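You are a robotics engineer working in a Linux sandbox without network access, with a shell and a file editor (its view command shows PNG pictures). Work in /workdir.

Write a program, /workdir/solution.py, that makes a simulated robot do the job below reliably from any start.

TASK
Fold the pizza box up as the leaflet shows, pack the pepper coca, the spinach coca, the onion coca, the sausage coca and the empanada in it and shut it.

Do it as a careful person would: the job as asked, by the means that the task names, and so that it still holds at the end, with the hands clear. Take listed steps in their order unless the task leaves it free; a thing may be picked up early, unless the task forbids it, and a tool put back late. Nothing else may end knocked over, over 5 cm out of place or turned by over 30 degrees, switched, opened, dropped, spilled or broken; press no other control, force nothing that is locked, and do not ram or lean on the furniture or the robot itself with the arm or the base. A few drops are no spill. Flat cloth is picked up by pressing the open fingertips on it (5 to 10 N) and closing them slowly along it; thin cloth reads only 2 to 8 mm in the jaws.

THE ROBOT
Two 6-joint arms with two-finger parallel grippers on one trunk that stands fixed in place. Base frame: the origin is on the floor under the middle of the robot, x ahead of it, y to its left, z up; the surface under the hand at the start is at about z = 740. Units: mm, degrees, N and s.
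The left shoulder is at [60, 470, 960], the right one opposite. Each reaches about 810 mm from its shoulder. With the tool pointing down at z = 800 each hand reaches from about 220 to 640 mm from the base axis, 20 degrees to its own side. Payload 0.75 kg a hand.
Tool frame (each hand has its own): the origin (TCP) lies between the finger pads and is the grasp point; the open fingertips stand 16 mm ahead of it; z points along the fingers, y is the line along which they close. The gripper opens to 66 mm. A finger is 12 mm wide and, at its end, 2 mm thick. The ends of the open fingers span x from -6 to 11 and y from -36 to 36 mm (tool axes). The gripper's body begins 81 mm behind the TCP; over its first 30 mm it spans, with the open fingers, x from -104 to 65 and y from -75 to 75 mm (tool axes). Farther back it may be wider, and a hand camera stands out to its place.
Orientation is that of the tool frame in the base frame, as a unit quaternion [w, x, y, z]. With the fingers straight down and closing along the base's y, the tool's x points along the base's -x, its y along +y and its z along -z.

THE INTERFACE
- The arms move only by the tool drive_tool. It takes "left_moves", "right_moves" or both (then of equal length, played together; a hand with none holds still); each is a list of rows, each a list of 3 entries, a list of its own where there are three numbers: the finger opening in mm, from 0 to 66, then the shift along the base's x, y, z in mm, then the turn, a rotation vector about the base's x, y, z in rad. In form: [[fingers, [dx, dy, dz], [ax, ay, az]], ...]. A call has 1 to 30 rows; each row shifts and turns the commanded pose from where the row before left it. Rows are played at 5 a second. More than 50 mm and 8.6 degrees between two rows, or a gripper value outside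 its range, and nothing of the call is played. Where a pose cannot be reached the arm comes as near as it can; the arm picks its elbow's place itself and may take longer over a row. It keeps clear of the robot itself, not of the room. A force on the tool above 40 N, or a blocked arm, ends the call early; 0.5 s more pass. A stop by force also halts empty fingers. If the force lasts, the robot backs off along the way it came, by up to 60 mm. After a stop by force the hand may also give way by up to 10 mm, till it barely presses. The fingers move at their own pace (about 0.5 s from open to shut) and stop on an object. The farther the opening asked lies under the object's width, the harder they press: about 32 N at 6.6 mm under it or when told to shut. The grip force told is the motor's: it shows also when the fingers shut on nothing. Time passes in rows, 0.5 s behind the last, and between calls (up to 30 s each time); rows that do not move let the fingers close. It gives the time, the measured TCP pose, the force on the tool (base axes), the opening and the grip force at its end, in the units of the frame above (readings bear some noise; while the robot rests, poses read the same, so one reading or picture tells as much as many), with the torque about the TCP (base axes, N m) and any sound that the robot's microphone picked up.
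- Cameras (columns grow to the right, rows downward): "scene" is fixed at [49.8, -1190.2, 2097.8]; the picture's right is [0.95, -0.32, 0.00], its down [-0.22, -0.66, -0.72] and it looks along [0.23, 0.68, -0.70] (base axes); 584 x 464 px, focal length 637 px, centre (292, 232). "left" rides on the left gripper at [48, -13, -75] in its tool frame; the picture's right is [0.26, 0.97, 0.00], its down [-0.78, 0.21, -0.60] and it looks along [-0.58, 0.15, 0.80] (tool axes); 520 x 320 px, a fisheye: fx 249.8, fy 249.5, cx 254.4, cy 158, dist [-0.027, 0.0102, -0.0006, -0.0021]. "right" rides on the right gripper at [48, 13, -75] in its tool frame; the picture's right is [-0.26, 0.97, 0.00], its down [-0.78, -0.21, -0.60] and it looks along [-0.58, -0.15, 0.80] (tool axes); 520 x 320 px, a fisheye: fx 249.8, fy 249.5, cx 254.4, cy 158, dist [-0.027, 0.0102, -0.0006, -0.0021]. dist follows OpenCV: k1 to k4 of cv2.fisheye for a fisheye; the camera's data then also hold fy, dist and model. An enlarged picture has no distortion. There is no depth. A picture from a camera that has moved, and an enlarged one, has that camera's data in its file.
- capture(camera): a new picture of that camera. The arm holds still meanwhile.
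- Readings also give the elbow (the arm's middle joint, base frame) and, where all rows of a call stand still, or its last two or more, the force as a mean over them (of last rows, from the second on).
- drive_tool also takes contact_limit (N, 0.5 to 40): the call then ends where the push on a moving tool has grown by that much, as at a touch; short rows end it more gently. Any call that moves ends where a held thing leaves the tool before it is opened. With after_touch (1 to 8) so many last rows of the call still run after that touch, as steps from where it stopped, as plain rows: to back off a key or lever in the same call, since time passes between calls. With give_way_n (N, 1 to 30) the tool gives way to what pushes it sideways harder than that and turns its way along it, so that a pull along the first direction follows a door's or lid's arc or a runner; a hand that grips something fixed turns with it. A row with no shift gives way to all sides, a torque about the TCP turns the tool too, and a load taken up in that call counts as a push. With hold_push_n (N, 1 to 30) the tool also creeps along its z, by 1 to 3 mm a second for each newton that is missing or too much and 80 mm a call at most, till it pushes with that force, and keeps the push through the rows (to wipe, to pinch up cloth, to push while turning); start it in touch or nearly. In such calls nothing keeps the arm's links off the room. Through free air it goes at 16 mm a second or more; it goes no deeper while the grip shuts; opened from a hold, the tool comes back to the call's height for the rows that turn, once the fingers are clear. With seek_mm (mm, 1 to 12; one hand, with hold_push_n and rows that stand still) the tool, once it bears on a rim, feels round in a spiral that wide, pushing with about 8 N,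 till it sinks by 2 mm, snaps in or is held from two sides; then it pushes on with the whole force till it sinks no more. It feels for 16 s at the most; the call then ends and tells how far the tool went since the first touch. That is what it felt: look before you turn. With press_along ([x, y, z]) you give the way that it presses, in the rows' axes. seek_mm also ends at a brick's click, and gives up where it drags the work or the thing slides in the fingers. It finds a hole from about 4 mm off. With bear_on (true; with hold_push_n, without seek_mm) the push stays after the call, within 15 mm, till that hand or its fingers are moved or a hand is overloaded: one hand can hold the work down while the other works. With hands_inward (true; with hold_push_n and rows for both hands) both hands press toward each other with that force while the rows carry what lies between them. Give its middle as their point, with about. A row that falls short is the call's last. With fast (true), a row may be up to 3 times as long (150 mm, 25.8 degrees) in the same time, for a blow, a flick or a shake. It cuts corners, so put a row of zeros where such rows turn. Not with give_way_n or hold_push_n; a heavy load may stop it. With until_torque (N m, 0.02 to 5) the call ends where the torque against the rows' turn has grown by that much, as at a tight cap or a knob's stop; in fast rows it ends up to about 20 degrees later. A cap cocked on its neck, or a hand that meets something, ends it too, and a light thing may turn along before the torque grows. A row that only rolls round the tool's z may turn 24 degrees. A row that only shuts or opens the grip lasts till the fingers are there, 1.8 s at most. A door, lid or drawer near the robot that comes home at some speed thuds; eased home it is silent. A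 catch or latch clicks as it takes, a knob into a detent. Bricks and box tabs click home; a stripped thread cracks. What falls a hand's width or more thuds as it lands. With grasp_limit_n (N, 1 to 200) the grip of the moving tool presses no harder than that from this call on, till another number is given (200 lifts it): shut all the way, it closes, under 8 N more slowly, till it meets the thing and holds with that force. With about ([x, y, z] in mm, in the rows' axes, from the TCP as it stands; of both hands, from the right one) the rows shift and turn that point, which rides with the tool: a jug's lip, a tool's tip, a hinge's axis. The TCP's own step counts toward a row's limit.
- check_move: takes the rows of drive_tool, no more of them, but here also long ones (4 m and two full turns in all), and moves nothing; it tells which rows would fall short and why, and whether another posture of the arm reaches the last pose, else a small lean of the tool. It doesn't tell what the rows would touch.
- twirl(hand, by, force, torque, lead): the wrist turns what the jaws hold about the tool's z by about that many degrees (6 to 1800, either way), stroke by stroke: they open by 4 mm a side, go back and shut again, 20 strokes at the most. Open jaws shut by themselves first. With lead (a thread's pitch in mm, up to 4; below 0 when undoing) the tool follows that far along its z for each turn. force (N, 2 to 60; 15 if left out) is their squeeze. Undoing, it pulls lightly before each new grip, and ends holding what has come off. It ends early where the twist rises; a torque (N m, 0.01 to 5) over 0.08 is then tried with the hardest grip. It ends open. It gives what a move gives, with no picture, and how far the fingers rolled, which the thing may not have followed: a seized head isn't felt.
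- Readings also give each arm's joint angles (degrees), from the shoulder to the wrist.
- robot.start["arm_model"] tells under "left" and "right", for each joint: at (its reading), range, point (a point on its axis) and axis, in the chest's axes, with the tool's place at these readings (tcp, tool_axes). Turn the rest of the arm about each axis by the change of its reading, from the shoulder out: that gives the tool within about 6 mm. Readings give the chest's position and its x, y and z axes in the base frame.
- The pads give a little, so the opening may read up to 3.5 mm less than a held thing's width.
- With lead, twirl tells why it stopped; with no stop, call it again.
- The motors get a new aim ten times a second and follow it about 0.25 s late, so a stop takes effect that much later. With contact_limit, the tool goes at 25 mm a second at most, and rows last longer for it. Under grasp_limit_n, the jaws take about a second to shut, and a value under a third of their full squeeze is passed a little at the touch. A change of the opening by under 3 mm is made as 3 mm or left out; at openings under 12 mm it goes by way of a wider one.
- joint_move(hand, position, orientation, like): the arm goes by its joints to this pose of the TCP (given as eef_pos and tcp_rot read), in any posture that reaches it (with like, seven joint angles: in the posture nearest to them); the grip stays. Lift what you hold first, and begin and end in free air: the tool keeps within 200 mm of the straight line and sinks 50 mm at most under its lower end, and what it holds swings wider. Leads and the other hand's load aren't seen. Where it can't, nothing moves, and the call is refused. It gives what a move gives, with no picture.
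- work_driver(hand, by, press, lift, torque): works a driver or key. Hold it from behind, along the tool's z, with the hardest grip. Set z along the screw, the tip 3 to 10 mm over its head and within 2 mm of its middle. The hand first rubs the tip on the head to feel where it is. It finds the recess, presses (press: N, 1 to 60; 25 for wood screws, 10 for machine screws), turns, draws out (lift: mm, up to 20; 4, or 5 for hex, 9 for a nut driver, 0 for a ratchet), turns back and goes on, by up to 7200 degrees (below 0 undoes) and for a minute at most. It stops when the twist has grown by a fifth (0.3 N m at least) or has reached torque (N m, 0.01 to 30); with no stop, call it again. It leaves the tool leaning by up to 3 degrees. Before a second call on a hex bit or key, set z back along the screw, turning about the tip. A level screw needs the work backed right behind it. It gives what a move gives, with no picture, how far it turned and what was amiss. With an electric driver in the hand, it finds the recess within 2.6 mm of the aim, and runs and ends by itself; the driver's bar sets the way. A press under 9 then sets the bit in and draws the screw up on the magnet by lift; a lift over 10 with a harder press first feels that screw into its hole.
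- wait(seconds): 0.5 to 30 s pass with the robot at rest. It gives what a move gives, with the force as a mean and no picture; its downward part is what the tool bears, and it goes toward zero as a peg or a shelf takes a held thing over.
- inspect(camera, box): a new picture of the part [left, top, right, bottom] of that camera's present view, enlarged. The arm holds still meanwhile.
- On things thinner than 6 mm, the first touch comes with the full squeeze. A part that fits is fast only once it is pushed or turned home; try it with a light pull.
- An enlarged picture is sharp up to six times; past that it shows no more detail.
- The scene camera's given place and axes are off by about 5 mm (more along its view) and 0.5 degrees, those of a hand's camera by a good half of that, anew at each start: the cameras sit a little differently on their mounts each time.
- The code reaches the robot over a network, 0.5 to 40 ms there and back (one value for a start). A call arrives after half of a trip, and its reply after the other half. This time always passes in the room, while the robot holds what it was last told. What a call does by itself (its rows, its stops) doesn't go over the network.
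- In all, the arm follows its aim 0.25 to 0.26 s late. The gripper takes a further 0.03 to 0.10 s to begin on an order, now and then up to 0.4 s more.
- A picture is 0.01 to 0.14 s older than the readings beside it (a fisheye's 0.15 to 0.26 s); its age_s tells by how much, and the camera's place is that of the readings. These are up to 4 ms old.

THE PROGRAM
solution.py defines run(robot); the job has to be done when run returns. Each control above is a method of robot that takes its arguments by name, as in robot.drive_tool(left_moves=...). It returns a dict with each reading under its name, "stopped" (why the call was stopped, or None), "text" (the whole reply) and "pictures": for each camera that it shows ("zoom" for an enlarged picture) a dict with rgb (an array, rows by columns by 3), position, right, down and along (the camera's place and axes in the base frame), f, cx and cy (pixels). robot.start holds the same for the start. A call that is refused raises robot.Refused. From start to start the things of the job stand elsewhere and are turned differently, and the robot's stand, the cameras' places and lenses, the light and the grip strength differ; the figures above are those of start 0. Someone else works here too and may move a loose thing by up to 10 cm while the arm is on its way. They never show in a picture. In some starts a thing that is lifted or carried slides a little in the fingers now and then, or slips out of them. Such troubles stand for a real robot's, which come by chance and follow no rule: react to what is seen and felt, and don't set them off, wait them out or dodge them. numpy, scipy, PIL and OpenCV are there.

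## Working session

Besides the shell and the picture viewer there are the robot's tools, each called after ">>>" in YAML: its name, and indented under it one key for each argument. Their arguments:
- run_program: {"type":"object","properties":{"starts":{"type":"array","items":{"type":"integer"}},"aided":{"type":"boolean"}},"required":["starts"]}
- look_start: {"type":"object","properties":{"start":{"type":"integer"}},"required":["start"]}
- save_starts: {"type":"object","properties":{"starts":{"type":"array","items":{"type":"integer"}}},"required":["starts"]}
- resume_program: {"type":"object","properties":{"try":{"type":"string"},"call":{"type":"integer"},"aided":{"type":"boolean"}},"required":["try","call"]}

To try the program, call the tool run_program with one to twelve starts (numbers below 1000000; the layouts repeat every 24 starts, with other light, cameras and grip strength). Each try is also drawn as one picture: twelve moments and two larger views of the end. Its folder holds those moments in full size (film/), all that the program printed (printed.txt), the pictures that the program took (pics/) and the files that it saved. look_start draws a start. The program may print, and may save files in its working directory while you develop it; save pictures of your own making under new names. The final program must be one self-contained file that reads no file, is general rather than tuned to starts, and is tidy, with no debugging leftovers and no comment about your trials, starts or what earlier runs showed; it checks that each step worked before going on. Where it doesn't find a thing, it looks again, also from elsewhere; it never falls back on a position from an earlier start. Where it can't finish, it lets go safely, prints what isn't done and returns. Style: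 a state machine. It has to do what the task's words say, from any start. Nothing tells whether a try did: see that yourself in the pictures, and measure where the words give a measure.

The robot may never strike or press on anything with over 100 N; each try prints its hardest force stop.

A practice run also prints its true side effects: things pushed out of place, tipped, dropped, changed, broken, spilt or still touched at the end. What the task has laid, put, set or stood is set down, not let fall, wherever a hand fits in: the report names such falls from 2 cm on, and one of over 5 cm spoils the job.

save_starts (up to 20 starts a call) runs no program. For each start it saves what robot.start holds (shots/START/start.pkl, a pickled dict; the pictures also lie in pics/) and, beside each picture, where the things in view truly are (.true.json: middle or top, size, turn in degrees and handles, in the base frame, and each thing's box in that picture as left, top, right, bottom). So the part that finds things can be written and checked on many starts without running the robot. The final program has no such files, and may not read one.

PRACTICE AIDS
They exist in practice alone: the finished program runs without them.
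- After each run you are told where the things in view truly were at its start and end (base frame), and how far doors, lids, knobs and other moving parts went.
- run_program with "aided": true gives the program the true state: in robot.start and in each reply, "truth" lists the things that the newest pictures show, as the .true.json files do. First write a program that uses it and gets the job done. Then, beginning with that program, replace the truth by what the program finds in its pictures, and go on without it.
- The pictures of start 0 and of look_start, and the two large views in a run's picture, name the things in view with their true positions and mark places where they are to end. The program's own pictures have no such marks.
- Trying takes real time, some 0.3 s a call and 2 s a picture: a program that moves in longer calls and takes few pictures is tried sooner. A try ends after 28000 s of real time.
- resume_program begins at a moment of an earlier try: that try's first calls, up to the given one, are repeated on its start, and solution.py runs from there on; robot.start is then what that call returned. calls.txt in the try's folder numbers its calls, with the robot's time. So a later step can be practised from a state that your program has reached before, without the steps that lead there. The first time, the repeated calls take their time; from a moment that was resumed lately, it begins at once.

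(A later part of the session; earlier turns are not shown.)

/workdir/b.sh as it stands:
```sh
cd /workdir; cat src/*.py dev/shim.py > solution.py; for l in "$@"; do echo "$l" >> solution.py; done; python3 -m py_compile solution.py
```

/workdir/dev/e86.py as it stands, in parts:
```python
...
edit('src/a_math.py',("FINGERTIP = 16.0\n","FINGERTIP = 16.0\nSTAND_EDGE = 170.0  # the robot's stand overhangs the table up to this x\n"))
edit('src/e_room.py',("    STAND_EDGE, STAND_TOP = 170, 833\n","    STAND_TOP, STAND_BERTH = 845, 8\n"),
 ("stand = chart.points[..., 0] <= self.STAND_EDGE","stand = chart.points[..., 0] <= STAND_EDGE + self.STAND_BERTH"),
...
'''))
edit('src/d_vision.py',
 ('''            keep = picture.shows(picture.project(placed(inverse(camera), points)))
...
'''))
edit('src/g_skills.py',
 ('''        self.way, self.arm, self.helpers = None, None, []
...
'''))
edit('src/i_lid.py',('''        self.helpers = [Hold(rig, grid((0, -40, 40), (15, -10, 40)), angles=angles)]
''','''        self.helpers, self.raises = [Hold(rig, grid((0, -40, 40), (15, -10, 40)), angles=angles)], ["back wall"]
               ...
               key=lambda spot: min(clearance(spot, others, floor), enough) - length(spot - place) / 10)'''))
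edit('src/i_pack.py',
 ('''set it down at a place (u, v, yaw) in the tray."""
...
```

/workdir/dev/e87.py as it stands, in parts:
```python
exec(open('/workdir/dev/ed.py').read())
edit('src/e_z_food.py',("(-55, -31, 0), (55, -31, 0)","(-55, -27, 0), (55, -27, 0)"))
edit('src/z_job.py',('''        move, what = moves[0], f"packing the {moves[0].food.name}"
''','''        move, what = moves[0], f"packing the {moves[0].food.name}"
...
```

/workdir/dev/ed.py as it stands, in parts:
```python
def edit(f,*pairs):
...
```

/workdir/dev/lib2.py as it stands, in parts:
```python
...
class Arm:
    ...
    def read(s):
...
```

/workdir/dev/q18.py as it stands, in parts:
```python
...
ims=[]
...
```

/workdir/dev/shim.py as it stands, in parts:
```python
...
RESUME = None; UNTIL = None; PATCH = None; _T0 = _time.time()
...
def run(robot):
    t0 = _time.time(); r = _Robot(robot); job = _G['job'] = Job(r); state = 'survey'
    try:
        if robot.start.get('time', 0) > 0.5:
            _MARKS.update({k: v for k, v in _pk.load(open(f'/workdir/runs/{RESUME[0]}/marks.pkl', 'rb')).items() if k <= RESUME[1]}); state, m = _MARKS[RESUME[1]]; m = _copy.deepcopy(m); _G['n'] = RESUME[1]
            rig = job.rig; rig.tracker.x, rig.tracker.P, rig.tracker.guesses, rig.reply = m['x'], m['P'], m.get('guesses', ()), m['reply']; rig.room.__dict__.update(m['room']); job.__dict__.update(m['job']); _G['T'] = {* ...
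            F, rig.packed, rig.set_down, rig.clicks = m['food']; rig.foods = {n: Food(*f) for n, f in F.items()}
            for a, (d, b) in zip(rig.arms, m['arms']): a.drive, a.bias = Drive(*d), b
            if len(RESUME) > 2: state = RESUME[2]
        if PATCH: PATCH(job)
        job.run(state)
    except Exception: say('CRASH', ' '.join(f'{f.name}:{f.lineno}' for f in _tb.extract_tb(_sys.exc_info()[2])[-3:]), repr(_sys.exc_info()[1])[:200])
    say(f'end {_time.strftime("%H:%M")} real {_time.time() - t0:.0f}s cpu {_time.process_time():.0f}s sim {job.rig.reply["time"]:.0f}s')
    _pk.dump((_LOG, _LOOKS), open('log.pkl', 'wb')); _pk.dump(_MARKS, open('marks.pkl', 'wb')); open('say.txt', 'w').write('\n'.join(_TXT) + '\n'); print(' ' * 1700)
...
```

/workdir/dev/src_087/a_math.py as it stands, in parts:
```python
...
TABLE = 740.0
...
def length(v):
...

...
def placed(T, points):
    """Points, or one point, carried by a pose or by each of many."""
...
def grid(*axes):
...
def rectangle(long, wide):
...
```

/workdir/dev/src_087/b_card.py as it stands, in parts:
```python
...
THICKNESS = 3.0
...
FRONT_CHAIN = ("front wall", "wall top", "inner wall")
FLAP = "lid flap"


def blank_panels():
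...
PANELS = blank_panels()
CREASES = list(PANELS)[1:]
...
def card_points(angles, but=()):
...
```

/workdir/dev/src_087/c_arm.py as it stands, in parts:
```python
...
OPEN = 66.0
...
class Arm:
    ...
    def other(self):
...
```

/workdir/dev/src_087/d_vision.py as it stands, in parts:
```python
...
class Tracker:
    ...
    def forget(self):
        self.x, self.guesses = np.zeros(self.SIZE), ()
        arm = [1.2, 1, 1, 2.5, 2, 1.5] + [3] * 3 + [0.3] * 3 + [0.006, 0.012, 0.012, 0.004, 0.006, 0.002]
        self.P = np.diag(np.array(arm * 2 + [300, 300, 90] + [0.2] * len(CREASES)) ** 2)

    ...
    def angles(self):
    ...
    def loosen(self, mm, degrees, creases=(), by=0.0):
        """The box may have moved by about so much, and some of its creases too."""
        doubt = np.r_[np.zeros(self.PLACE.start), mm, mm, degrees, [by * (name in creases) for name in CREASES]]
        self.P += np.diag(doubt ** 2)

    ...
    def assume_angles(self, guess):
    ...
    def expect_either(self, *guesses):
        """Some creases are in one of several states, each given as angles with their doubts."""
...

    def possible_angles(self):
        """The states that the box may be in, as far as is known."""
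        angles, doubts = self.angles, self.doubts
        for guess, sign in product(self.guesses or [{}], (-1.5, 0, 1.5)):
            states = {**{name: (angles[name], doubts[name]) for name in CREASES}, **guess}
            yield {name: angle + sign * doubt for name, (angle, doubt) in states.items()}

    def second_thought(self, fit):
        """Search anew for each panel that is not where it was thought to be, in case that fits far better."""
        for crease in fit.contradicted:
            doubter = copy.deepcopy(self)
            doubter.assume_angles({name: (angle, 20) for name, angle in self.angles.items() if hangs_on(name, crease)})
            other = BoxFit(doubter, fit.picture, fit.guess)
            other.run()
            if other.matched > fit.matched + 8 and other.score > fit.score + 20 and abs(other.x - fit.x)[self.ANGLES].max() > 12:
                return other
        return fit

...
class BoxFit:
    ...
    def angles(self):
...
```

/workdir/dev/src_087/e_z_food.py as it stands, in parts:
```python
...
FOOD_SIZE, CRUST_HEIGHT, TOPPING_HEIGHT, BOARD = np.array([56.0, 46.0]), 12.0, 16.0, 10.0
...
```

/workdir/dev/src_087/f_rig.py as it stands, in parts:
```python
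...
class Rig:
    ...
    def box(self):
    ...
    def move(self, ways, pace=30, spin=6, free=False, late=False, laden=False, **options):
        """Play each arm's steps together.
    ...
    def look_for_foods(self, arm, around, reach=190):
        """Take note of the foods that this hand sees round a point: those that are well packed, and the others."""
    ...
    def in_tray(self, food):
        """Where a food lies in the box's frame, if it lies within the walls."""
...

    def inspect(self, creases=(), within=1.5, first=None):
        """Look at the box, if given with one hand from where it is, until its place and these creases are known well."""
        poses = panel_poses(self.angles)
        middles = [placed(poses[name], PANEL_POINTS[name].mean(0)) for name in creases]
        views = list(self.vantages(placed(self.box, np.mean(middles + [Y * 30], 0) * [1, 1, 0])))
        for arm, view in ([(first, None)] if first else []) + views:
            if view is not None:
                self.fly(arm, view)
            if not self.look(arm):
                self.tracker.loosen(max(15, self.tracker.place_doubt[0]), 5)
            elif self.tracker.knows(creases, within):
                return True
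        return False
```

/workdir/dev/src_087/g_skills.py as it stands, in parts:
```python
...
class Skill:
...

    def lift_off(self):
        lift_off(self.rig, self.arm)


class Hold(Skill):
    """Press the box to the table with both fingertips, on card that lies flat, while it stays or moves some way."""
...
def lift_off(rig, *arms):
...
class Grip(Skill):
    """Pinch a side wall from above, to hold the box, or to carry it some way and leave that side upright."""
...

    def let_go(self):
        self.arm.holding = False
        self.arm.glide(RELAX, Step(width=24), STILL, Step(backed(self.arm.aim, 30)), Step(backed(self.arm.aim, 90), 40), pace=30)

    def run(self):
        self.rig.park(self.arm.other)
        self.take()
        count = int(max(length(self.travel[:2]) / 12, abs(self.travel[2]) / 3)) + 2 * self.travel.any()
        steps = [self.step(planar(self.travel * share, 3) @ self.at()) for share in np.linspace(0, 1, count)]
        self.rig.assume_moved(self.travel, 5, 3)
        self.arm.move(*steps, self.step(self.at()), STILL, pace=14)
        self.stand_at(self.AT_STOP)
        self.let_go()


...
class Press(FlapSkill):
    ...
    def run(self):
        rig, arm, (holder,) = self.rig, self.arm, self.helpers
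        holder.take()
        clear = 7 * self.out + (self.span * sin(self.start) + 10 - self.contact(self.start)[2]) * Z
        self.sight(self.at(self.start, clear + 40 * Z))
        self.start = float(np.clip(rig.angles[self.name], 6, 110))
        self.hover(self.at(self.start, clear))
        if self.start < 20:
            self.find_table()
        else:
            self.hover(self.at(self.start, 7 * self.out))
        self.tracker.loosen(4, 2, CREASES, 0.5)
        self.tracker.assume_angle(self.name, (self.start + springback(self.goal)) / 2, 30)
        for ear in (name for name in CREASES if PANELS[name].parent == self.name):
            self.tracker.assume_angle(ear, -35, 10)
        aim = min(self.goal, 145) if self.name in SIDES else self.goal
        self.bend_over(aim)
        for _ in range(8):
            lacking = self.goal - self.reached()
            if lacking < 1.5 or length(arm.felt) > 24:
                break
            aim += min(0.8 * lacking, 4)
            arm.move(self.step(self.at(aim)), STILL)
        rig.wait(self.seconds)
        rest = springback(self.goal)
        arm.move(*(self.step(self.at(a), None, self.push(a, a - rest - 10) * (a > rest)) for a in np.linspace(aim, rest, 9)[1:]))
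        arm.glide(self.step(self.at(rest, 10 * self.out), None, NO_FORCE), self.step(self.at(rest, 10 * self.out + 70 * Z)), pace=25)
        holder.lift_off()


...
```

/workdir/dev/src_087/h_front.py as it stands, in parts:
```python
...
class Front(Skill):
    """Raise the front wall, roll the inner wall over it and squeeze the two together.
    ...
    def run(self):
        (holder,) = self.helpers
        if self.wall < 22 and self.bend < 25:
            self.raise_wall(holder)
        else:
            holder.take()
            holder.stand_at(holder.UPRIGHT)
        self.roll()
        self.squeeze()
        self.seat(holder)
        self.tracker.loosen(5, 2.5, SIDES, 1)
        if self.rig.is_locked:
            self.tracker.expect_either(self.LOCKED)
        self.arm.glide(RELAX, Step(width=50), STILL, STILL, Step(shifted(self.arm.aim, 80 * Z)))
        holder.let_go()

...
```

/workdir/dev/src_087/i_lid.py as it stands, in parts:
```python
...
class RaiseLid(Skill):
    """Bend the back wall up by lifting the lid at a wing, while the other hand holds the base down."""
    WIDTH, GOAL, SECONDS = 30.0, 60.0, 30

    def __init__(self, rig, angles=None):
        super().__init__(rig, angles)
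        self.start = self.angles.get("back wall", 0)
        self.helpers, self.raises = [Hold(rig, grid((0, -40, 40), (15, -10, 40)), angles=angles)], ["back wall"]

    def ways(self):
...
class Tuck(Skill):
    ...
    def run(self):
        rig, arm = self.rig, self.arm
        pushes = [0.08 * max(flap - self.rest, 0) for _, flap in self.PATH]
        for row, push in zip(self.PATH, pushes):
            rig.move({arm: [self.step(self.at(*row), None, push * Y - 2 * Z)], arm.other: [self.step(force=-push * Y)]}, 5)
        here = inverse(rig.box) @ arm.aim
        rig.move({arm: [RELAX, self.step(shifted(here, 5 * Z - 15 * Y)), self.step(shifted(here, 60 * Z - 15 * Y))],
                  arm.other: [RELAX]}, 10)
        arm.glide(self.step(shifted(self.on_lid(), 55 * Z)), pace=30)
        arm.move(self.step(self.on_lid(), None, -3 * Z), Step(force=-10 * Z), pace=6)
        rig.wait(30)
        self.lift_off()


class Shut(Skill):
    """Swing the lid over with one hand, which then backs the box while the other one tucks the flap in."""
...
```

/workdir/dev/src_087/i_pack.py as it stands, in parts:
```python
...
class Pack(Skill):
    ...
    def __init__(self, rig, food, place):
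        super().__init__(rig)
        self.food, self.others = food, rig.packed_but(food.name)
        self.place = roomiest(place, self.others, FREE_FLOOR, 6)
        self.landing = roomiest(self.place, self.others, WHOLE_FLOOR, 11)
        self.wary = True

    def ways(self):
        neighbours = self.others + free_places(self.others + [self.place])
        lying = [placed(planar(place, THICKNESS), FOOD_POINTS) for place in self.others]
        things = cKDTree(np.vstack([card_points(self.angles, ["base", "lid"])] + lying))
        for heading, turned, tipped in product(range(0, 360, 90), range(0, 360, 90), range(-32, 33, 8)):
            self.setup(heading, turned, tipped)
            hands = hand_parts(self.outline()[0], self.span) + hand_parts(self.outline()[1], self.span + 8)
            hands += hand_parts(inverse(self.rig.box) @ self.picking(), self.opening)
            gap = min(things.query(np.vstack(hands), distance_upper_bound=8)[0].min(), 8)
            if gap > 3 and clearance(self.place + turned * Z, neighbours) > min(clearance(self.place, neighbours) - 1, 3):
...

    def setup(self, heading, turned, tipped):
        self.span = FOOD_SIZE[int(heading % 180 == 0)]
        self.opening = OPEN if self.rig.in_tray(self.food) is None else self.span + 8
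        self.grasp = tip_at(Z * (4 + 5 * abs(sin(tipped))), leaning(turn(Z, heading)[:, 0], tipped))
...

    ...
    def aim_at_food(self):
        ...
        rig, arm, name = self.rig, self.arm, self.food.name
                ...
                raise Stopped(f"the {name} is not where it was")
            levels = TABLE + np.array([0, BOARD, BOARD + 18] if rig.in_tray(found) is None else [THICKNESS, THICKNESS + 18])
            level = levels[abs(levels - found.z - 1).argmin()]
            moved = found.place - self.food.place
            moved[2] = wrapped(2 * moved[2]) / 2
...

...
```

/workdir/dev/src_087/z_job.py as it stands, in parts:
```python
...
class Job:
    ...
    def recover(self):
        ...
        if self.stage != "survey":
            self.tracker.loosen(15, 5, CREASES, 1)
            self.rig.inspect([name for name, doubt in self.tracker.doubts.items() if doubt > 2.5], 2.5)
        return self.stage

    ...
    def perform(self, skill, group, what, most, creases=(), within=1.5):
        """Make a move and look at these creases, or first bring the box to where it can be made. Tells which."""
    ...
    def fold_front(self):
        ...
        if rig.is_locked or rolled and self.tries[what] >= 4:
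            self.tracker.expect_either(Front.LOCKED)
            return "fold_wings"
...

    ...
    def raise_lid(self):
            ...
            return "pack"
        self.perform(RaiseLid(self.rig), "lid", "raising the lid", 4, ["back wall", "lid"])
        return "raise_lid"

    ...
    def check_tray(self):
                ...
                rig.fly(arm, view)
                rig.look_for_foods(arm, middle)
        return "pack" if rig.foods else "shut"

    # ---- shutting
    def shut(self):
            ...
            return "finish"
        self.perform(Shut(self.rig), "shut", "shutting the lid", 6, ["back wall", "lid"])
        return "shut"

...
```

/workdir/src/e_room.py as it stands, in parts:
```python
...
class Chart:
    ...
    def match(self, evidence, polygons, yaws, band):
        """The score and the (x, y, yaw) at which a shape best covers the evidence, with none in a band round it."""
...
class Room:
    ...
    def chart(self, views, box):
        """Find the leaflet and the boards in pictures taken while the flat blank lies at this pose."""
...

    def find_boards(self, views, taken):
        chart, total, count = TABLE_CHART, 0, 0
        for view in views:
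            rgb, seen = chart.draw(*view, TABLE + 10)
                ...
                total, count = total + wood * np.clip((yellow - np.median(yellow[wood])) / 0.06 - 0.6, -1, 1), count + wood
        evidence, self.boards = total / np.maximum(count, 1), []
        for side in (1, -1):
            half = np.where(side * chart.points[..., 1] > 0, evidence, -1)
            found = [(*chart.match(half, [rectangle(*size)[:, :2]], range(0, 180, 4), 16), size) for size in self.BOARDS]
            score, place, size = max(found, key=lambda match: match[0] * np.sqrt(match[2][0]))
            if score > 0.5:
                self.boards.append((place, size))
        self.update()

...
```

```bash
cd /workdir && python3 - <<'E'
exec(open('/workdir/dev/ed.py').read())
edit('src/e_room.py',('''        evidence, self.boards = total / np.maximum(count, 1), []
        for side in (1, -1):
            half = np.where(side * chart.points[..., 1] > 0, evidence, -1)
            found = [(*chart.match(half, [rectangle(*size)[:, :2]], range(0, 180, 4), 16), size) for size in self.BOARDS]
            score, place, size = max(found, key=lambda match: match[0] * np.sqrt(match[2][0]))
            if score > 0.5:
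                self.boards.append((place, size))
''','''        halves = [np.where(side * chart.points[..., 1] > 0, total / np.maximum(count, 1), -1) for side in (1, -1)]
        pairs = [[(*chart.match(half, [rectangle(*size)[:, :2]], range(0, 180, 4), 16), size) for half, size in zip(halves, sizes)]
                 for sizes in (self.BOARDS, self.BOARDS[::-1])]
        best = max(pairs, key=lambda pair: pair[0][0] + pair[1][0])
        self.boards = [(place, size) for score, place, size in best if score > 0.45]
'''),('''    def find_boards(self, views, taken):
''','''    def find_boards(self, views, taken):
        """The long board lies on one side of the robot and the short one on the other."""
'''))
edit('src/d_vision.py',("self.x, self.guesses = np.zeros(self.SIZE), ()","self.x, self.guesses, self.fixed = np.zeros(self.SIZE), (), ()"),
("[by * (name in creases) for name in CREASES]]","[by * (name in set(creases) - set(self.fixed)) for name in CREASES]]"),
('''    def possible_angles(self):''','''    def fix(self, guess):
        """Some creases can no longer move."""
        self.assume_angles(guess)
        self.guesses, self.fixed = (), tuple(guess)

    def possible_angles(self):'''),
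("        for crease in fit.contradicted:\n","        for crease in (name for name in fit.contradicted if name not in self.fixed):\n"),
("            if other.matched > fit.matched + 8 and other.score > fit.score + 20 and abs(other.x - fit.x)[self.ANGLES].max() > 12:\n",
"            is_better = other.matched > max(fit.matched + 8, 0.78 * other.expected) and other.score > fit.score + 20\n            if is_better and abs(other.x - fit.x)[self.ANGLES].max() > 12:\n"))
edit('src/b_card.py',('FLAP = "lid flap"\n','FLAP = "lid flap"\nLID_CHAIN = ("back wall", "lid")\n'))
edit('src/z_job.py',("self.tracker.expect_either(Front.LOCKED)","self.tracker.fix(Front.LOCKED)"),
('''            self.tracker.loosen(15, 5, CREASES, 1)
''','''            self.tracker.loosen(15, 5, CREASES, 1)
            self.tracker.loosen(0, 0, LID_CHAIN + (FLAP,), 8 * (self.stage == "pack"))
'''),
('''"raising the lid", 4, ["back wall", "lid"])''','''"raising the lid", 5, LID_CHAIN)'''),
('''                rig.look_for_foods(arm, middle)
''','''                rig.look_for_foods(arm, middle)
        self.tracker.loosen(0, 0, LID_CHAIN, 3)
'''),
('''        self.perform(Shut(self.rig), "shut", "shutting the lid", 6, ["back wall", "lid"])''','''        if angles["back wall"] < 14:
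            return "raise_lid"
        self.perform(Shut(self.rig), "shut", "shutting the lid", 6, LID_CHAIN)'''))
edit('src/g_skills.py',("    def lift_off(self):\n","    def let_go(self):\n"))
s=open('src/g_skills.py').read().replace('holder.lift_off()','holder.let_go()'); open('src/g_skills.py','w').write(s)
edit('src/i_lid.py',("holder.lift_off()","holder.let_go()"),("self.lift_off()","self.let_go()"),
('''        self.helpers, self.raises = [Hold(rig, grid((0, -40, 40), (15, -10, 40)), angles=angles)], ["back wall"]
''','''        holder = Grip(rig, (50, 25, 0), angles=angles) if rig.set_down else Hold(rig, grid((0, -40, 40), (15, -10, 40)), angles=angles)
        self.helpers, self.raises = [holder], ["back wall"]
'''),("while the other hand holds the base down.","while the other hand holds the tray down."))
edit('src/f_rig.py',('''    def inspect(self''','''    def floors(self, food):
        """The heights that a food can lie at where it is: in the tray, on the open lid, or away from the box."""
        if self.in_tray(food) is not None:
            return TABLE + THICKNESS + np.array([0, 18])
        lid = placed(self.box, card_points(self.angles, set(PANELS) - set(LID_CHAIN)))
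        under = lid[length(lid[:, :2] - food.place[:2]) < 10, 2] + THICKNESS / 2
        return under if len(under) else TABLE + np.array([0, BOARD, BOARD + 18])

    def inspect(self'''))
edit('src/i_pack.py',('''            levels = TABLE + np.array([0, BOARD, BOARD + 18] if rig.in_tray(found) is None else [THICKNESS, THICKNESS + 18])
            level = levels[abs(levels - found.z - 1).argmin()]
''','''            level = min(rig.floors(found), key=lambda level: abs(level - found.z - 1))
'''),("self.opening = OPEN if self.rig.in_tray(self.food) is None else self.span + 8","self.opening = self.span + 8 if self.is_cramped else OPEN"),
('''        self.wary = True
''','''        self.is_cramped = length(placed(rig.box, card_points(self.angles, LID_CHAIN))[:, :2] - food.place[:2]).min() < 50
        self.wary = True
'''),('card_points(self.angles, ["base", "lid"])','card_points(self.angles, ("base",) + LID_CHAIN)'))
edit('dev/shim.py',("            if len(RESUME) > 2:","            if rig.is_locked and state != 'fold_front': rig.tracker.fix(Front.LOCKED)\n            if len(RESUME) > 2:"))
E
grep -n "lift_off" src/*.py; sh b.sh; python3 dev/q18.py runs/087_start2[45] runs/086_start38 | cut -c1-190;  for i in 0 6 10 18; do python3 dev/fake.py $i; done
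```

```text
src/g_skills.py:152:        lift_off(self.rig, self.arm)
src/g_skills.py:196:def lift_off(rig, *arms):
src/g_skills.py:241:        lift_off(rig, *arms)
087_start24 [0.800000011920929, 0.8399999737739563, 0.8700000047683716, 0.6499999761581421] [265, 180] 265.0 [ 7. -3. -1.]
087_start25 [0.6700000166893005, 0.7200000286102295, 0.6499999761581421, 0.47999998927116394] [265, 180] 180.0 [-11.  -3.   0.]
086_start38 [0.6600000262260437, 0.6800000071525574, 0.7900000214576721, 0.49000000953674316] [265, 180] 265.0 [-1.  0. -1.]
0 survey(442,134,179) sides(410,120,180) ears(400,100,165) ears(360,60,158) wings(420,120,172) wings(420,140,180) pack(340,60,180) 0 pep:0/0/0/2.2 0 spi:0/0/0/3.2 0 oni:0/0/0/3.7 0 sau:0/0/0/3.1 0 emp:0/0/0/2.9 355 end 00:47 real 19s cpu 19s sim 660s
6 survey(412,163,148) sides(400,120,150) ears(410,120,158) ears(400,200,150) front(430,140,172) pack(380,40,172) 0 pep:270/0/8/0.4 0 spi:0/0/0/2.3 0 oni:0/0/0/3.8 0 sau:0/180/0/1.8 0 emp:0/0/0/3.0 340 end 00:47 real 18s cpu 18s sim 690s
10 survey(420,111,172) ears(360,60,158) wings(420,140,172) pack(340,60,180) 0 pep:0/0/0/2.8 0 spi:0/0/0/3.9 0 oni:0/0/0/2.6 0 sau:0/0/0/3.6 0 emp:0/0/0/3.4 319 end 00:48 real 16s cpu 16s sim 625s
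18 survey(440,131,161) sides(400,120,150) ears(410,120,158) ears(360,60,158) wings(420,120,172) wings(420,140,180) pack(340,60,180) 0 pep:0/0/0/2.2 0 spi:0/0/0/1.1 0 oni:180/0/0/2.4 0 sau:0/0/0/2.5 0 emp:0/0/0/3.6 343 end 00:48 real 17s cpu 18s sim 679s
```

```bash
cd /workdir && seq 0 23 | xargs -P2 -I{} python3 dev/fake.py {} | sed 's/ 0 pep.* emp:[^ ]*//;s/ real.*//' | cut -c1-210 | sort -n
```

```text
0 survey(442,134,179) sides(410,120,180) ears(400,100,165) ears(360,60,158) wings(420,120,172) wings(420,140,180) pack(340,60,180) 355 end 00:49
1 survey(440,31,163) sides(410,20,150) ears(370,40,158) ears(400,40,158) wings(430,100,172) pack(380,40,172) 351 end 00:49
2 survey(450,30,180) sides(400,40,158) ears(410,100,165) ears(360,60,158) wings(430,60,172) wings(430,120,172) pack(380,40,172) 341 end 00:49
3 survey(367,-36,176) sides(370,-60,202) ears(400,20,150) ears(360,-40,202) front(420,20,172) wings(360,100,188) 333 end 00:49
4 survey(410,-22,173) ears(400,20,158) ears(410,-20,202) ears(420,20,150) wings(440,40,172) wings(440,120,172) pack(380,20,172) 340 end 00:49
5 survey(399,76,179) ears(410,20,150) ears(410,80,165) ears(410,40,150) wings(430,40,172) wings(430,120,172) pack(360,40,180) 343 end 00:49
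6 survey(412,163,148) sides(400,120,150) ears(410,120,158) ears(400,200,150) front(430,140,172) pack(380,40,172) 340 end 00:49
7 survey(412,125,153) sides(400,100,150) ears(400,100,165) ears(360,60,158) wings(400,60,180) wings(430,100,172) pack(420,80,180) 333 STUCK checking the tray did not work in 20 tries 336 end 00:50
8 survey(334,-25,140) sides(380,-20,150) ears(340,-60,202) front(340,0,180) wings(420,40,172) wings(360,100,188) 331 end 00:50
9 survey(377,83,153) ears(400,100,165) ears(350,60,158) wings(420,120,172) wings(420,140,180) pack(340,60,180) 334 end 00:50
10 survey(420,111,172) ears(360,60,158) wings(420,140,172) pack(340,60,180) 319 end 00:50
11 survey(391,106,-160) ears(400,100,-195) ears(410,20,-210) wings(440,40,-188) wings(400,100,-180) pack(390,60,-188) 334 end 00:50
12 survey(473,5,-166) sides(440,-40,-202) ears(340,-40,-172) ears(370,-20,-150) ears(340,-20,-172) wings(400,60,-180) wings(400,100,-180) pack(340,0,-172) 374 end 00:50
13 survey(423,181,160) sides(400,80,158) ears(350,40,158) wings(440,40,172) wings(440,120,172) pack(390,20,180) 337 end 00:51
14 survey(464,-64,12) sides(420,-40,30) ears(400,-200,30) ears(400,-200,15) front(400,-180,0) pack(330,-20,-8) 329 end 00:51
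15 survey(403,53,164) ears(350,40,158) wings(420,60,172) wings(420,80,180) wings(400,100,180) pack(340,40,180) 339 end 00:51
16 survey(369,55,-162) ears(370,60,-202) ears(400,60,-195) ears(360,40,-202) wings(420,40,-188) wings(400,80,-180) wings(400,100,-180) pack(380,40,-188) 347 end 00:51
17 survey(361,121,-178) sides(370,60,-202) ears(400,100,-195) ears(360,60,-202) wings(420,60,-188) wings(400,100,-180) pack(330,60,-180) 342 end 00:51
18 survey(440,131,161) sides(400,120,150) ears(410,120,158) ears(360,60,158) wings(420,120,172) wings(420,140,180) pack(340,60,180) 343 end 00:51
19 survey(446,-45,168) ears(400,20,150) ears(400,100,165) ears(400,200,150) front(420,140,172) 302 STUCK checking the tray did not work in 20 tries 305 end 00:52
20 survey(333,103,-165) sides(370,180,-202) sides(350,120,-195) sides(370,180,-202) ears(400,140,-195) ears(400,220,-202) front(420,160,-188) pack(340,60,-180) 346 end 00:52
21 survey(376,18,171) sides(380,-20,195) ears(380,-40,150) ears(340,-20,202) front(360,-20,188) wings(390,60,180) wings(390,80,180) wings(420,60,172) 345 end 00:52
22 survey(345,-8,156) sides(380,-20,150) ears(350,-60,202) front(360,40,188) wings(410,80,180) wings(360,120,188) pack(330,60,180) 345 end 00:52
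23 survey(289,52,-168) sides(370,60,-202) ears(400,60,-195) ears(360,40,-202) wings(330,200,-165) wings(440,160,-195) pack(380,40,-188) 346 end 00:52
```

```bash
cd /workdir && python3 dev/fake.py 7 v | tail -52 | head -24| cut -c1-150; cat dev/fake2.py
```

```text
317 pack>pack 420 80 180 
317 Grip right side right 1.2
326 pack>pack 350 -60 188 
326 Pack sausage coca right [0, 0, 32] 0.9 0.2
328 pack>pack 350 -60 188 
328 Pack empanada right [0, 0, 8] 1.2 0.7
330 pack>pack 350 -60 188 
330 pack>check_tray 350 -60 188 
331 check_tray>pack 350 -60 188 
331 pack>check_tray 350 -60 188 
332 check_tray>pack 350 -60 188 
332 pack>check_tray 350 -60 188 
333 check_tray>pack 350 -60 188 
333 pack>check_tray 350 -60 188 
333 check_tray>pack 350 -60 188 
333 pack>check_tray 350 -60 188 
333 check_tray>pack 350 -60 188 
333 pack>check_tray 350 -60 188 
333 check_tray>pack 350 -60 188 
333 pack>check_tray 350 -60 188 
333 check_tray>pack 350 -60 188 
333 pack>check_tray 350 -60 188 
333 check_tray>pack 350 -60 188 
333 pack>check_tray 350 -60 188 
def _lf(s,arm,around,reach=190):
    for n in FOODS:
        if length(FP[n][:2]-around[:2])<reach:
            f=Food(1,n,np.r_[FP[n][:3]],FP[n][3])
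            if s.is_well_packed(f): s.accept(f)
            else: s.foods[n]=f
FP={n:np.r_[T[n]['centre'][:2],T[n]['yaw'],750] for n in FOODS if n in T}
if len(FP)<5:
    FP={}
    for f in __import__('glob').glob(f'/workdir/shots/{st}/pics/*.true.json'):
        for t in json.load(open(f))['things']:
            if t['name'] in FOODS: FP[t['name']]=np.r_[t['centre'][:2],t['yaw'],750]
    _hid=[n for n in FOODS if n not in FP]
    for n in _hid:
        if n in FOODS[:3]:
            i=FOODS.index(n); a,b=[k for k in range(3) if FOODS[k] in FP][:2] if sum(FOODS[k] in FP for k in range(3))>1 else (None,None)
            FP[n]=FP[FOODS[a]]+(FP[FOODS[b]]-FP[FOODS[a]])*[1,1,0,0]*(i-a)/(b-a) if a is not None else [FP[k] for k in FOODS[:3] if k in FP][0]+[45*(i+1),0,0,0]
        else: FP[n]=[FP[k] for k in FOODS[3:] if k in FP][0]+[-80,0,0,0]
Rig.look_for_foods=_lf
def _run(s):
    n=s.food.name; c=float(s.arm.ease(s.picking()[None])); say('Pack',n,s.arm.name,s.way.settings,round(c,1),round(s.way.merit,1)) if V else 0
    _TXT.append(f"0 {n[:3]}:{s.way.settings[0]}/{s.way.settings[1]}/{s.way.settings[2]}/{c:.1f}") if not V else 0
    s.rig.fly(s.arm,shifted(s.picking(),85*Z)); s.rig.fly(s.arm,shifted(s.rig.box@s.outline()[0],100*Z)); del s.rig.foods[n]; s.rig.set_down.add(n)
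    FP[n]=np.r_[placed(s.rig.box,np.r_[s.place[:2],0])[:2],s.place[2]+s.way.settings[1]+s.tracker.place[2],743]
Pack.run=_run
if os.environ.get('DBG'):
    _pk0=Job.packing
    def _packing(s):
        M=_pk0(s)
        for m in M:
            if m.food.name=='onion coca':
                a=s.rig.arms[0]; R=m.ratings(a,s.rig.box[None])[0]; E=a.ease(m.picks)
                say('onion',m.place,m.landing,[(tuple(t),round(e,1),round(r,1)) for t,e,r in zip(m.table[0],E.tolist(),R.tolist()) if e>0])
        return M
    Job.packing=_packing
if os.environ.get('DBG')=='2':
    def _packing(s):
        M=_pk0(s)
        for m in M:
            if m.food.name=='onion coca' and not s.rig.packed:
                a=s.rig.arms[0]
                for h,t in product(range(0,360,90),range(-40,41,8)):
                    m.setup(h,0,t); P=m.picking()[None]; U=pose(45*Z)@P
                    if a.ease(P)>-1: say('onion',h,t,a.ease(P).round(1),a.ease(U).round(1),s.rig.room.ease(U).round(1),s.rig.room.ease(P).round(1),a.linkage.joints(P[0]).round())
        return M
    Job.packing=_packing
```

>>> run_program:
  starts: [25,30,34,42,50,51,55,56,60,62,67,71]
  aided: true

```text
start 25: the program ran to its end; ended at 2052 s after 912 calls; force stops 5, the hardest at 47 N; side effects: none; picture: runs/088_start25/film.png
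truly, at the start (base frame, mm): pizza box middle [440.0, 31.0, 741.0], turned 163.0 degrees; pepper coca middle [278.0, 343.0, 760.0], turned -92.0 degrees; pizza box inside top [440.0, 29.0, 743.0], turned 163.0 degrees; spinach coca middle [363.0, 348.0, 760.0], turned -93.0 degrees; onion coca middle [448.0, 353.0, 760.0], turned -83.0 degrees; sausage coca middle [459.0, -380.0, 760.0], turned 130.0 degrees; empanada middle [394.0, -434.0, 760.0], turned 133.0 degrees; pizza box right front ear middle [354.0, 181.0, 741.0], turned to -0.0 degrees (shut 90.0, open 0.0); pizza box wall top middle [484.0, 171.0, 741.0], turned to -0.0 degrees (shut 90.0, open 0.0); pizza box inner wall middle [492.0, 198.0, 741.0], turned to -0.0 degrees (shut 90.0, open 0.0); pizza box front wall middle [475.0, 143.0, 741.0], turned to -0.0 degrees (shut 90.0, open 0.0); pizza box back wall middle [405.0, -81.0, 741.0], turned to -0.0 degrees (shut 90.0, open 0.0); pizza box lid middle [372.0, -188.0, 741.0], turned to 0.0 degrees (shut 90.0, open 0.0); pizza box right back ear middle [284.0, -43.0, 741.0], turned to 0.0 degrees (shut 90.0, open 0.0); pizza box right lid wing middle [259.0, -156.0, 741.0], turned to 0.0 degrees (shut 90.0, open 0.0); serving board middle [363.0, 348.0, 745.0], turned -87.0 degrees
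truly, at the end (base frame, mm): pizza box middle [451.0, 68.0, 741.0], turned 166.0 degrees; pepper coca middle [456.0, 89.0, 753.0], turned 76.0 degrees; spinach coca middle [515.0, 75.0, 753.0], turned -14.0 degrees; onion coca middle [403.0, 100.0, 753.0], turned -14.0 degrees; sausage coca middle [403.0, 24.0, 753.0], turned 76.0 degrees; empanada middle [469.0, 13.0, 753.0], turned -105.0 degrees; serving board middle [363.0, 348.0, 745.0], turned -87.0 degrees; serving board middle [427.0, -407.0, 745.0], turned 130.0 degrees; pizza box wall top middle [473.0, 154.0, 793.0], turned to 81.4 degrees (shut 90.0, open 0.0); pizza box front wall middle [474.0, 157.0, 767.0], turned to 89.5 degrees (shut 90.0, open 0.0); pizza box inner wall middle [472.0, 150.0, 768.0], turned to 97.7 degrees (shut 90.0, open 0.0); pizza box right side middle [353.0, 93.0, 767.0], turned to 91.3 degrees (shut 90.0, open 0.0)
truly, parts that move: pizza box right front ear turns from 90 (shut) to 0 (open) degrees: -0 at the start, -70.7 to 164 on the way, 89.6 at the end; pizza box wall top turns from 90 (shut) to 0 (open) degrees: -0 at the start, -0.1 to 97.3 on the way, 81.4 at the end; pizza box inner wall turns from 90 (shut) to 0 (open) degrees: -0 at the start, -0.1 to 110.4 on the way, 97.7 at the end; pizza box front wall turns from 90 (shut) to 0 (open) degrees: -0 at the start, -0.1 to 90.5 on the way, 89.5 at the end; pizza box back wall turns from 90 (shut) to 0 (open) degrees: -0 at the start, -1.4 to 90.7 on the way, 50.6 at the end; pizza box lid turns from 90 (shut) to 0 (open) degrees: 0 at the start, -1.4 to 86 on the way, 51.9 at the end; pizza box right back ear turns from 90 (shut) to 0 (open) degrees: 0 at the start, -70.6 to 162.6 on the way, 89.5 at the end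; pizza box right lid wing turns from 90 (shut) to 0 (open) degrees: 0 at the start, 0 to 164.3 on the way, 96 at the end
Not done: shutting the lid (shutting the lid did not work in 6 tries).

start 30: the program ran to its end; ended at 1876 s after 718 calls; force stops 1, the hardest at 40 N; side effects: none; picture: runs/088_start30/film.png
truly, at the start (base frame, mm): pizza box middle [412.0, 163.0, 741.0], turned 148.0 degrees; pepper coca middle [677.0, 493.0, 760.0], turned 88.0 degrees; pizza box inside top [411.0, 162.0, 743.0], turned 148.0 degrees; spinach coca middle [592.0, 489.0, 760.0], turned 87.0 degrees; onion coca middle [507.0, 485.0, 760.0], turned 97.0 degrees; sausage coca middle [425.0, -382.0, 760.0], turned -134.0 degrees; empanada middle [486.0, -442.0, 760.0], turned -131.0 degrees; pizza box right front ear middle [367.0, 330.0, 741.0], turned to -0.0 degrees (shut 90.0, open 0.0); pizza box lid middle [290.0, -31.0, 741.0], turned to -0.0 degrees (shut 90.0, open 0.0); pizza box left lid wing middle [387.0, -96.0, 741.0], turned to 0.0 degrees (shut 90.0, open 0.0); pizza box back wall middle [350.0, 64.0, 741.0], turned to -0.0 degrees (shut 90.0, open 0.0); pizza box left back ear middle [457.0, -3.0, 741.0], turned to 0.0 degrees (shut 90.0, open 0.0); pizza box wall top middle [490.0, 287.0, 741.0], turned to -0.0 degrees (shut 90.0, open 0.0); pizza box front wall middle [474.0, 262.0, 741.0], turned to -0.0 degrees (shut 90.0, open 0.0); pizza box inner wall middle [505.0, 311.0, 741.0], turned to -0.0 degrees (shut 90.0, open 0.0); pizza box lid flap middle [233.0, -122.0, 741.0], turned to 0.0 degrees (shut 90.0, open 0.0)
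truly, at the end (base frame, mm): pizza box middle [356.0, 44.0, 741.0], turned -179.0 degrees; pizza box inside top [356.0, 43.0, 743.0], turned -179.0 degrees; serving board middle [455.0, -412.0, 745.0], turned -134.0 degrees; pizza box wall top middle [355.0, 133.0, 793.0], turned to 81.0 degrees (shut 90.0, open 0.0); pizza box front wall middle [355.0, 136.0, 767.0], turned to 89.5 degrees (shut 90.0, open 0.0); pizza box inner wall middle [355.0, 129.0, 768.0], turned to 98.1 degrees (shut 90.0, open 0.0); serving board middle [592.0, 489.0, 745.0], turned 93.0 degrees
truly, parts that move: pizza box right front ear turns from 90 (shut) to 0 (open) degrees: -0 at the start, -72.2 to 163.6 on the way, 89.6 at the end; pizza box lid turns from 90 (shut) to 0 (open) degrees: -0 at the start, -1.2 to 94 on the way, 94 at the end; pizza box left lid wing turns from 90 (shut) to 0 (open) degrees: 0 at the start, 0 to 168.5 on the way, 100.8 at the end; pizza box back wall turns from 90 (shut) to 0 (open) degrees: -0 at the start, -4 to 90.7 on the way, 88.2 at the end; pizza box left back ear turns from 90 (shut) to 0 (open) degrees: 0 at the start, -73.1 to 167.2 on the way, 95.2 at the end; pizza box wall top turns from 90 (shut) to 0 (open) degrees: -0 at the start, -0 to 97 on the way, 81 at the end; pizza box front wall turns from 90 (shut) to 0 (open) degrees: -0 at the start, -0 to 90.2 on the way, 89.5 at the end; pizza box inner wall turns from 90 (shut) to 0 (open) degrees: -0 at the start, -0.1 to 109.9 on the way, 98.1 at the end

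start 34: the program ran to its end; ended at 1718 s after 671 calls; force stops 0; side effects: none; picture: runs/088_start34/film.png
truly, at the start (base frame, mm): pizza box middle [420.0, 111.0, 741.0], turned 172.0 degrees; pepper coca middle [567.0, 465.0, 760.0], turned 76.0 degrees; pizza box inside top [420.0, 109.0, 743.0], turned 172.0 degrees; spinach coca middle [483.0, 479.0, 760.0], turned 75.0 degrees; onion coca middle [400.0, 492.0, 760.0], turned 85.0 degrees; sausage coca middle [512.0, -373.0, 760.0], turned 73.0 degrees; empanada middle [431.0, -347.0, 760.0], turned 75.0 degrees; pizza box right back ear middle [277.0, 14.0, 741.0], turned to 0.0 degrees (shut 90.0, open 0.0); pizza box right lid wing middle [271.0, -102.0, 741.0], turned to 0.0 degrees (shut 90.0, open 0.0); pizza box back wall middle [403.0, -5.0, 741.0], turned to -0.0 degrees (shut 90.0, open 0.0); pizza box lid middle [387.0, -116.0, 741.0], turned to 0.0 degrees (shut 90.0, open 0.0); pizza box right side middle [294.0, 129.0, 741.0], turned to 0.0 degrees (shut 90.0, open 0.0); pizza box right front ear middle [311.0, 246.0, 741.0], turned to -0.0 degrees (shut 90.0, open 0.0); pizza box front wall middle [437.0, 227.0, 741.0], turned to -0.0 degrees (shut 90.0, open 0.0); pizza box wall top middle [441.0, 256.0, 741.0], turned to -0.0 degrees (shut 90.0, open 0.0); pizza box lid flap middle [372.0, -222.0, 741.0], turned to 0.0 degrees (shut 90.0, open 0.0)
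truly, at the end (base frame, mm): pizza box middle [339.0, 64.0, 741.0], turned 180.0 degrees; pizza box inside top [339.0, 62.0, 743.0], turned 180.0 degrees; serving board middle [483.0, 479.0, 745.0], turned 81.0 degrees; serving board middle [472.0, -360.0, 745.0], turned 72.0 degrees; pizza box wall top middle [339.0, 152.0, 793.0], turned to 81.0 degrees (shut 90.0, open 0.0); pizza box front wall middle [339.0, 156.0, 767.0], turned to 89.5 degrees (shut 90.0, open 0.0); pizza box inner wall middle [339.0, 149.0, 768.0], turned to 98.1 degrees (shut 90.0, open 0.0); pizza box lid middle [339.0, 57.0, 789.0], turned to 93.9 degrees (shut 90.0, open 0.0)
truly, parts that move: pizza box right back ear turns from 90 (shut) to 0 (open) degrees: 0 at the start, -68.9 to 162.7 on the way, 96.2 at the end; pizza box right lid wing turns from 90 (shut) to 0 (open) degrees: 0 at the start, 0 to 165.1 on the way, 98.6 at the end; pizza box back wall turns from 90 (shut) to 0 (open) degrees: -0 at the start, -2.8 to 90.7 on the way, 88.3 at the end; pizza box lid turns from 90 (shut) to 0 (open) degrees: 0 at the start, -1.3 to 93.9 on the way, 93.9 at the end; pizza box right side turns from 90 (shut) to 0 (open) degrees: 0 at the start, 0 to 157.9 on the way, 91.2 at the end; pizza box right front ear turns from 90 (shut) to 0 (open) degrees: -0 at the start, -69 to 162.8 on the way, 89.6 at the end; pizza box front wall turns from 90 (shut) to 0 (open) degrees: -0 at the start, -0.1 to 90.5 on the way, 89.5 at the end; pizza box wall top turns from 90 (shut) to 0 (open) degrees: -0 at the start, -0.3 to 97.9 on the way, 81 at the end

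start 42: the program ran to its end; ended at 1679 s after 689 calls; force stops 0; side effects: none; picture: runs/088_start42/film.png
truly, at the start (base frame, mm): pizza box middle [440.0, 131.0, 741.0], turned 161.0 degrees; pepper coca middle [416.0, 599.0, 760.0], turned 163.0 degrees; pizza box inside top [439.0, 129.0, 743.0], turned 161.0 degrees; spinach coca middle [398.0, 516.0, 760.0], turned 162.0 degrees; onion coca middle [380.0, 433.0, 760.0], turned 172.0 degrees; sausage coca middle [382.0, -407.0, 760.0], turned -47.0 degrees; pizza box right back ear middle [282.0, 62.0, 741.0], turned to 0.0 degrees (shut 90.0, open 0.0); pizza box right lid wing middle [253.0, -51.0, 741.0], turned to 0.0 degrees (shut 90.0, open 0.0); pizza box back wall middle [401.0, 20.0, 741.0], turned to -0.0 degrees (shut 90.0, open 0.0); pizza box lid middle [365.0, -86.0, 741.0], turned to 0.0 degrees (shut 90.0, open 0.0); pizza box right side middle [319.0, 172.0, 741.0], turned to 0.0 degrees (shut 90.0, open 0.0); pizza box right front ear middle [358.0, 283.0, 741.0], turned to -0.0 degrees (shut 90.0, open 0.0); pizza box lid flap middle [330.0, -188.0, 741.0], turned to 0.0 degrees (shut 90.0, open 0.0); pizza box wall top middle [487.0, 269.0, 741.0], turned to -0.0 degrees (shut 90.0, open 0.0); pizza box inner wall middle [496.0, 296.0, 741.0], turned to -0.0 degrees (shut 90.0, open 0.0); pizza box front wall middle [478.0, 242.0, 741.0], turned to -0.0 degrees (shut 90.0, open 0.0)
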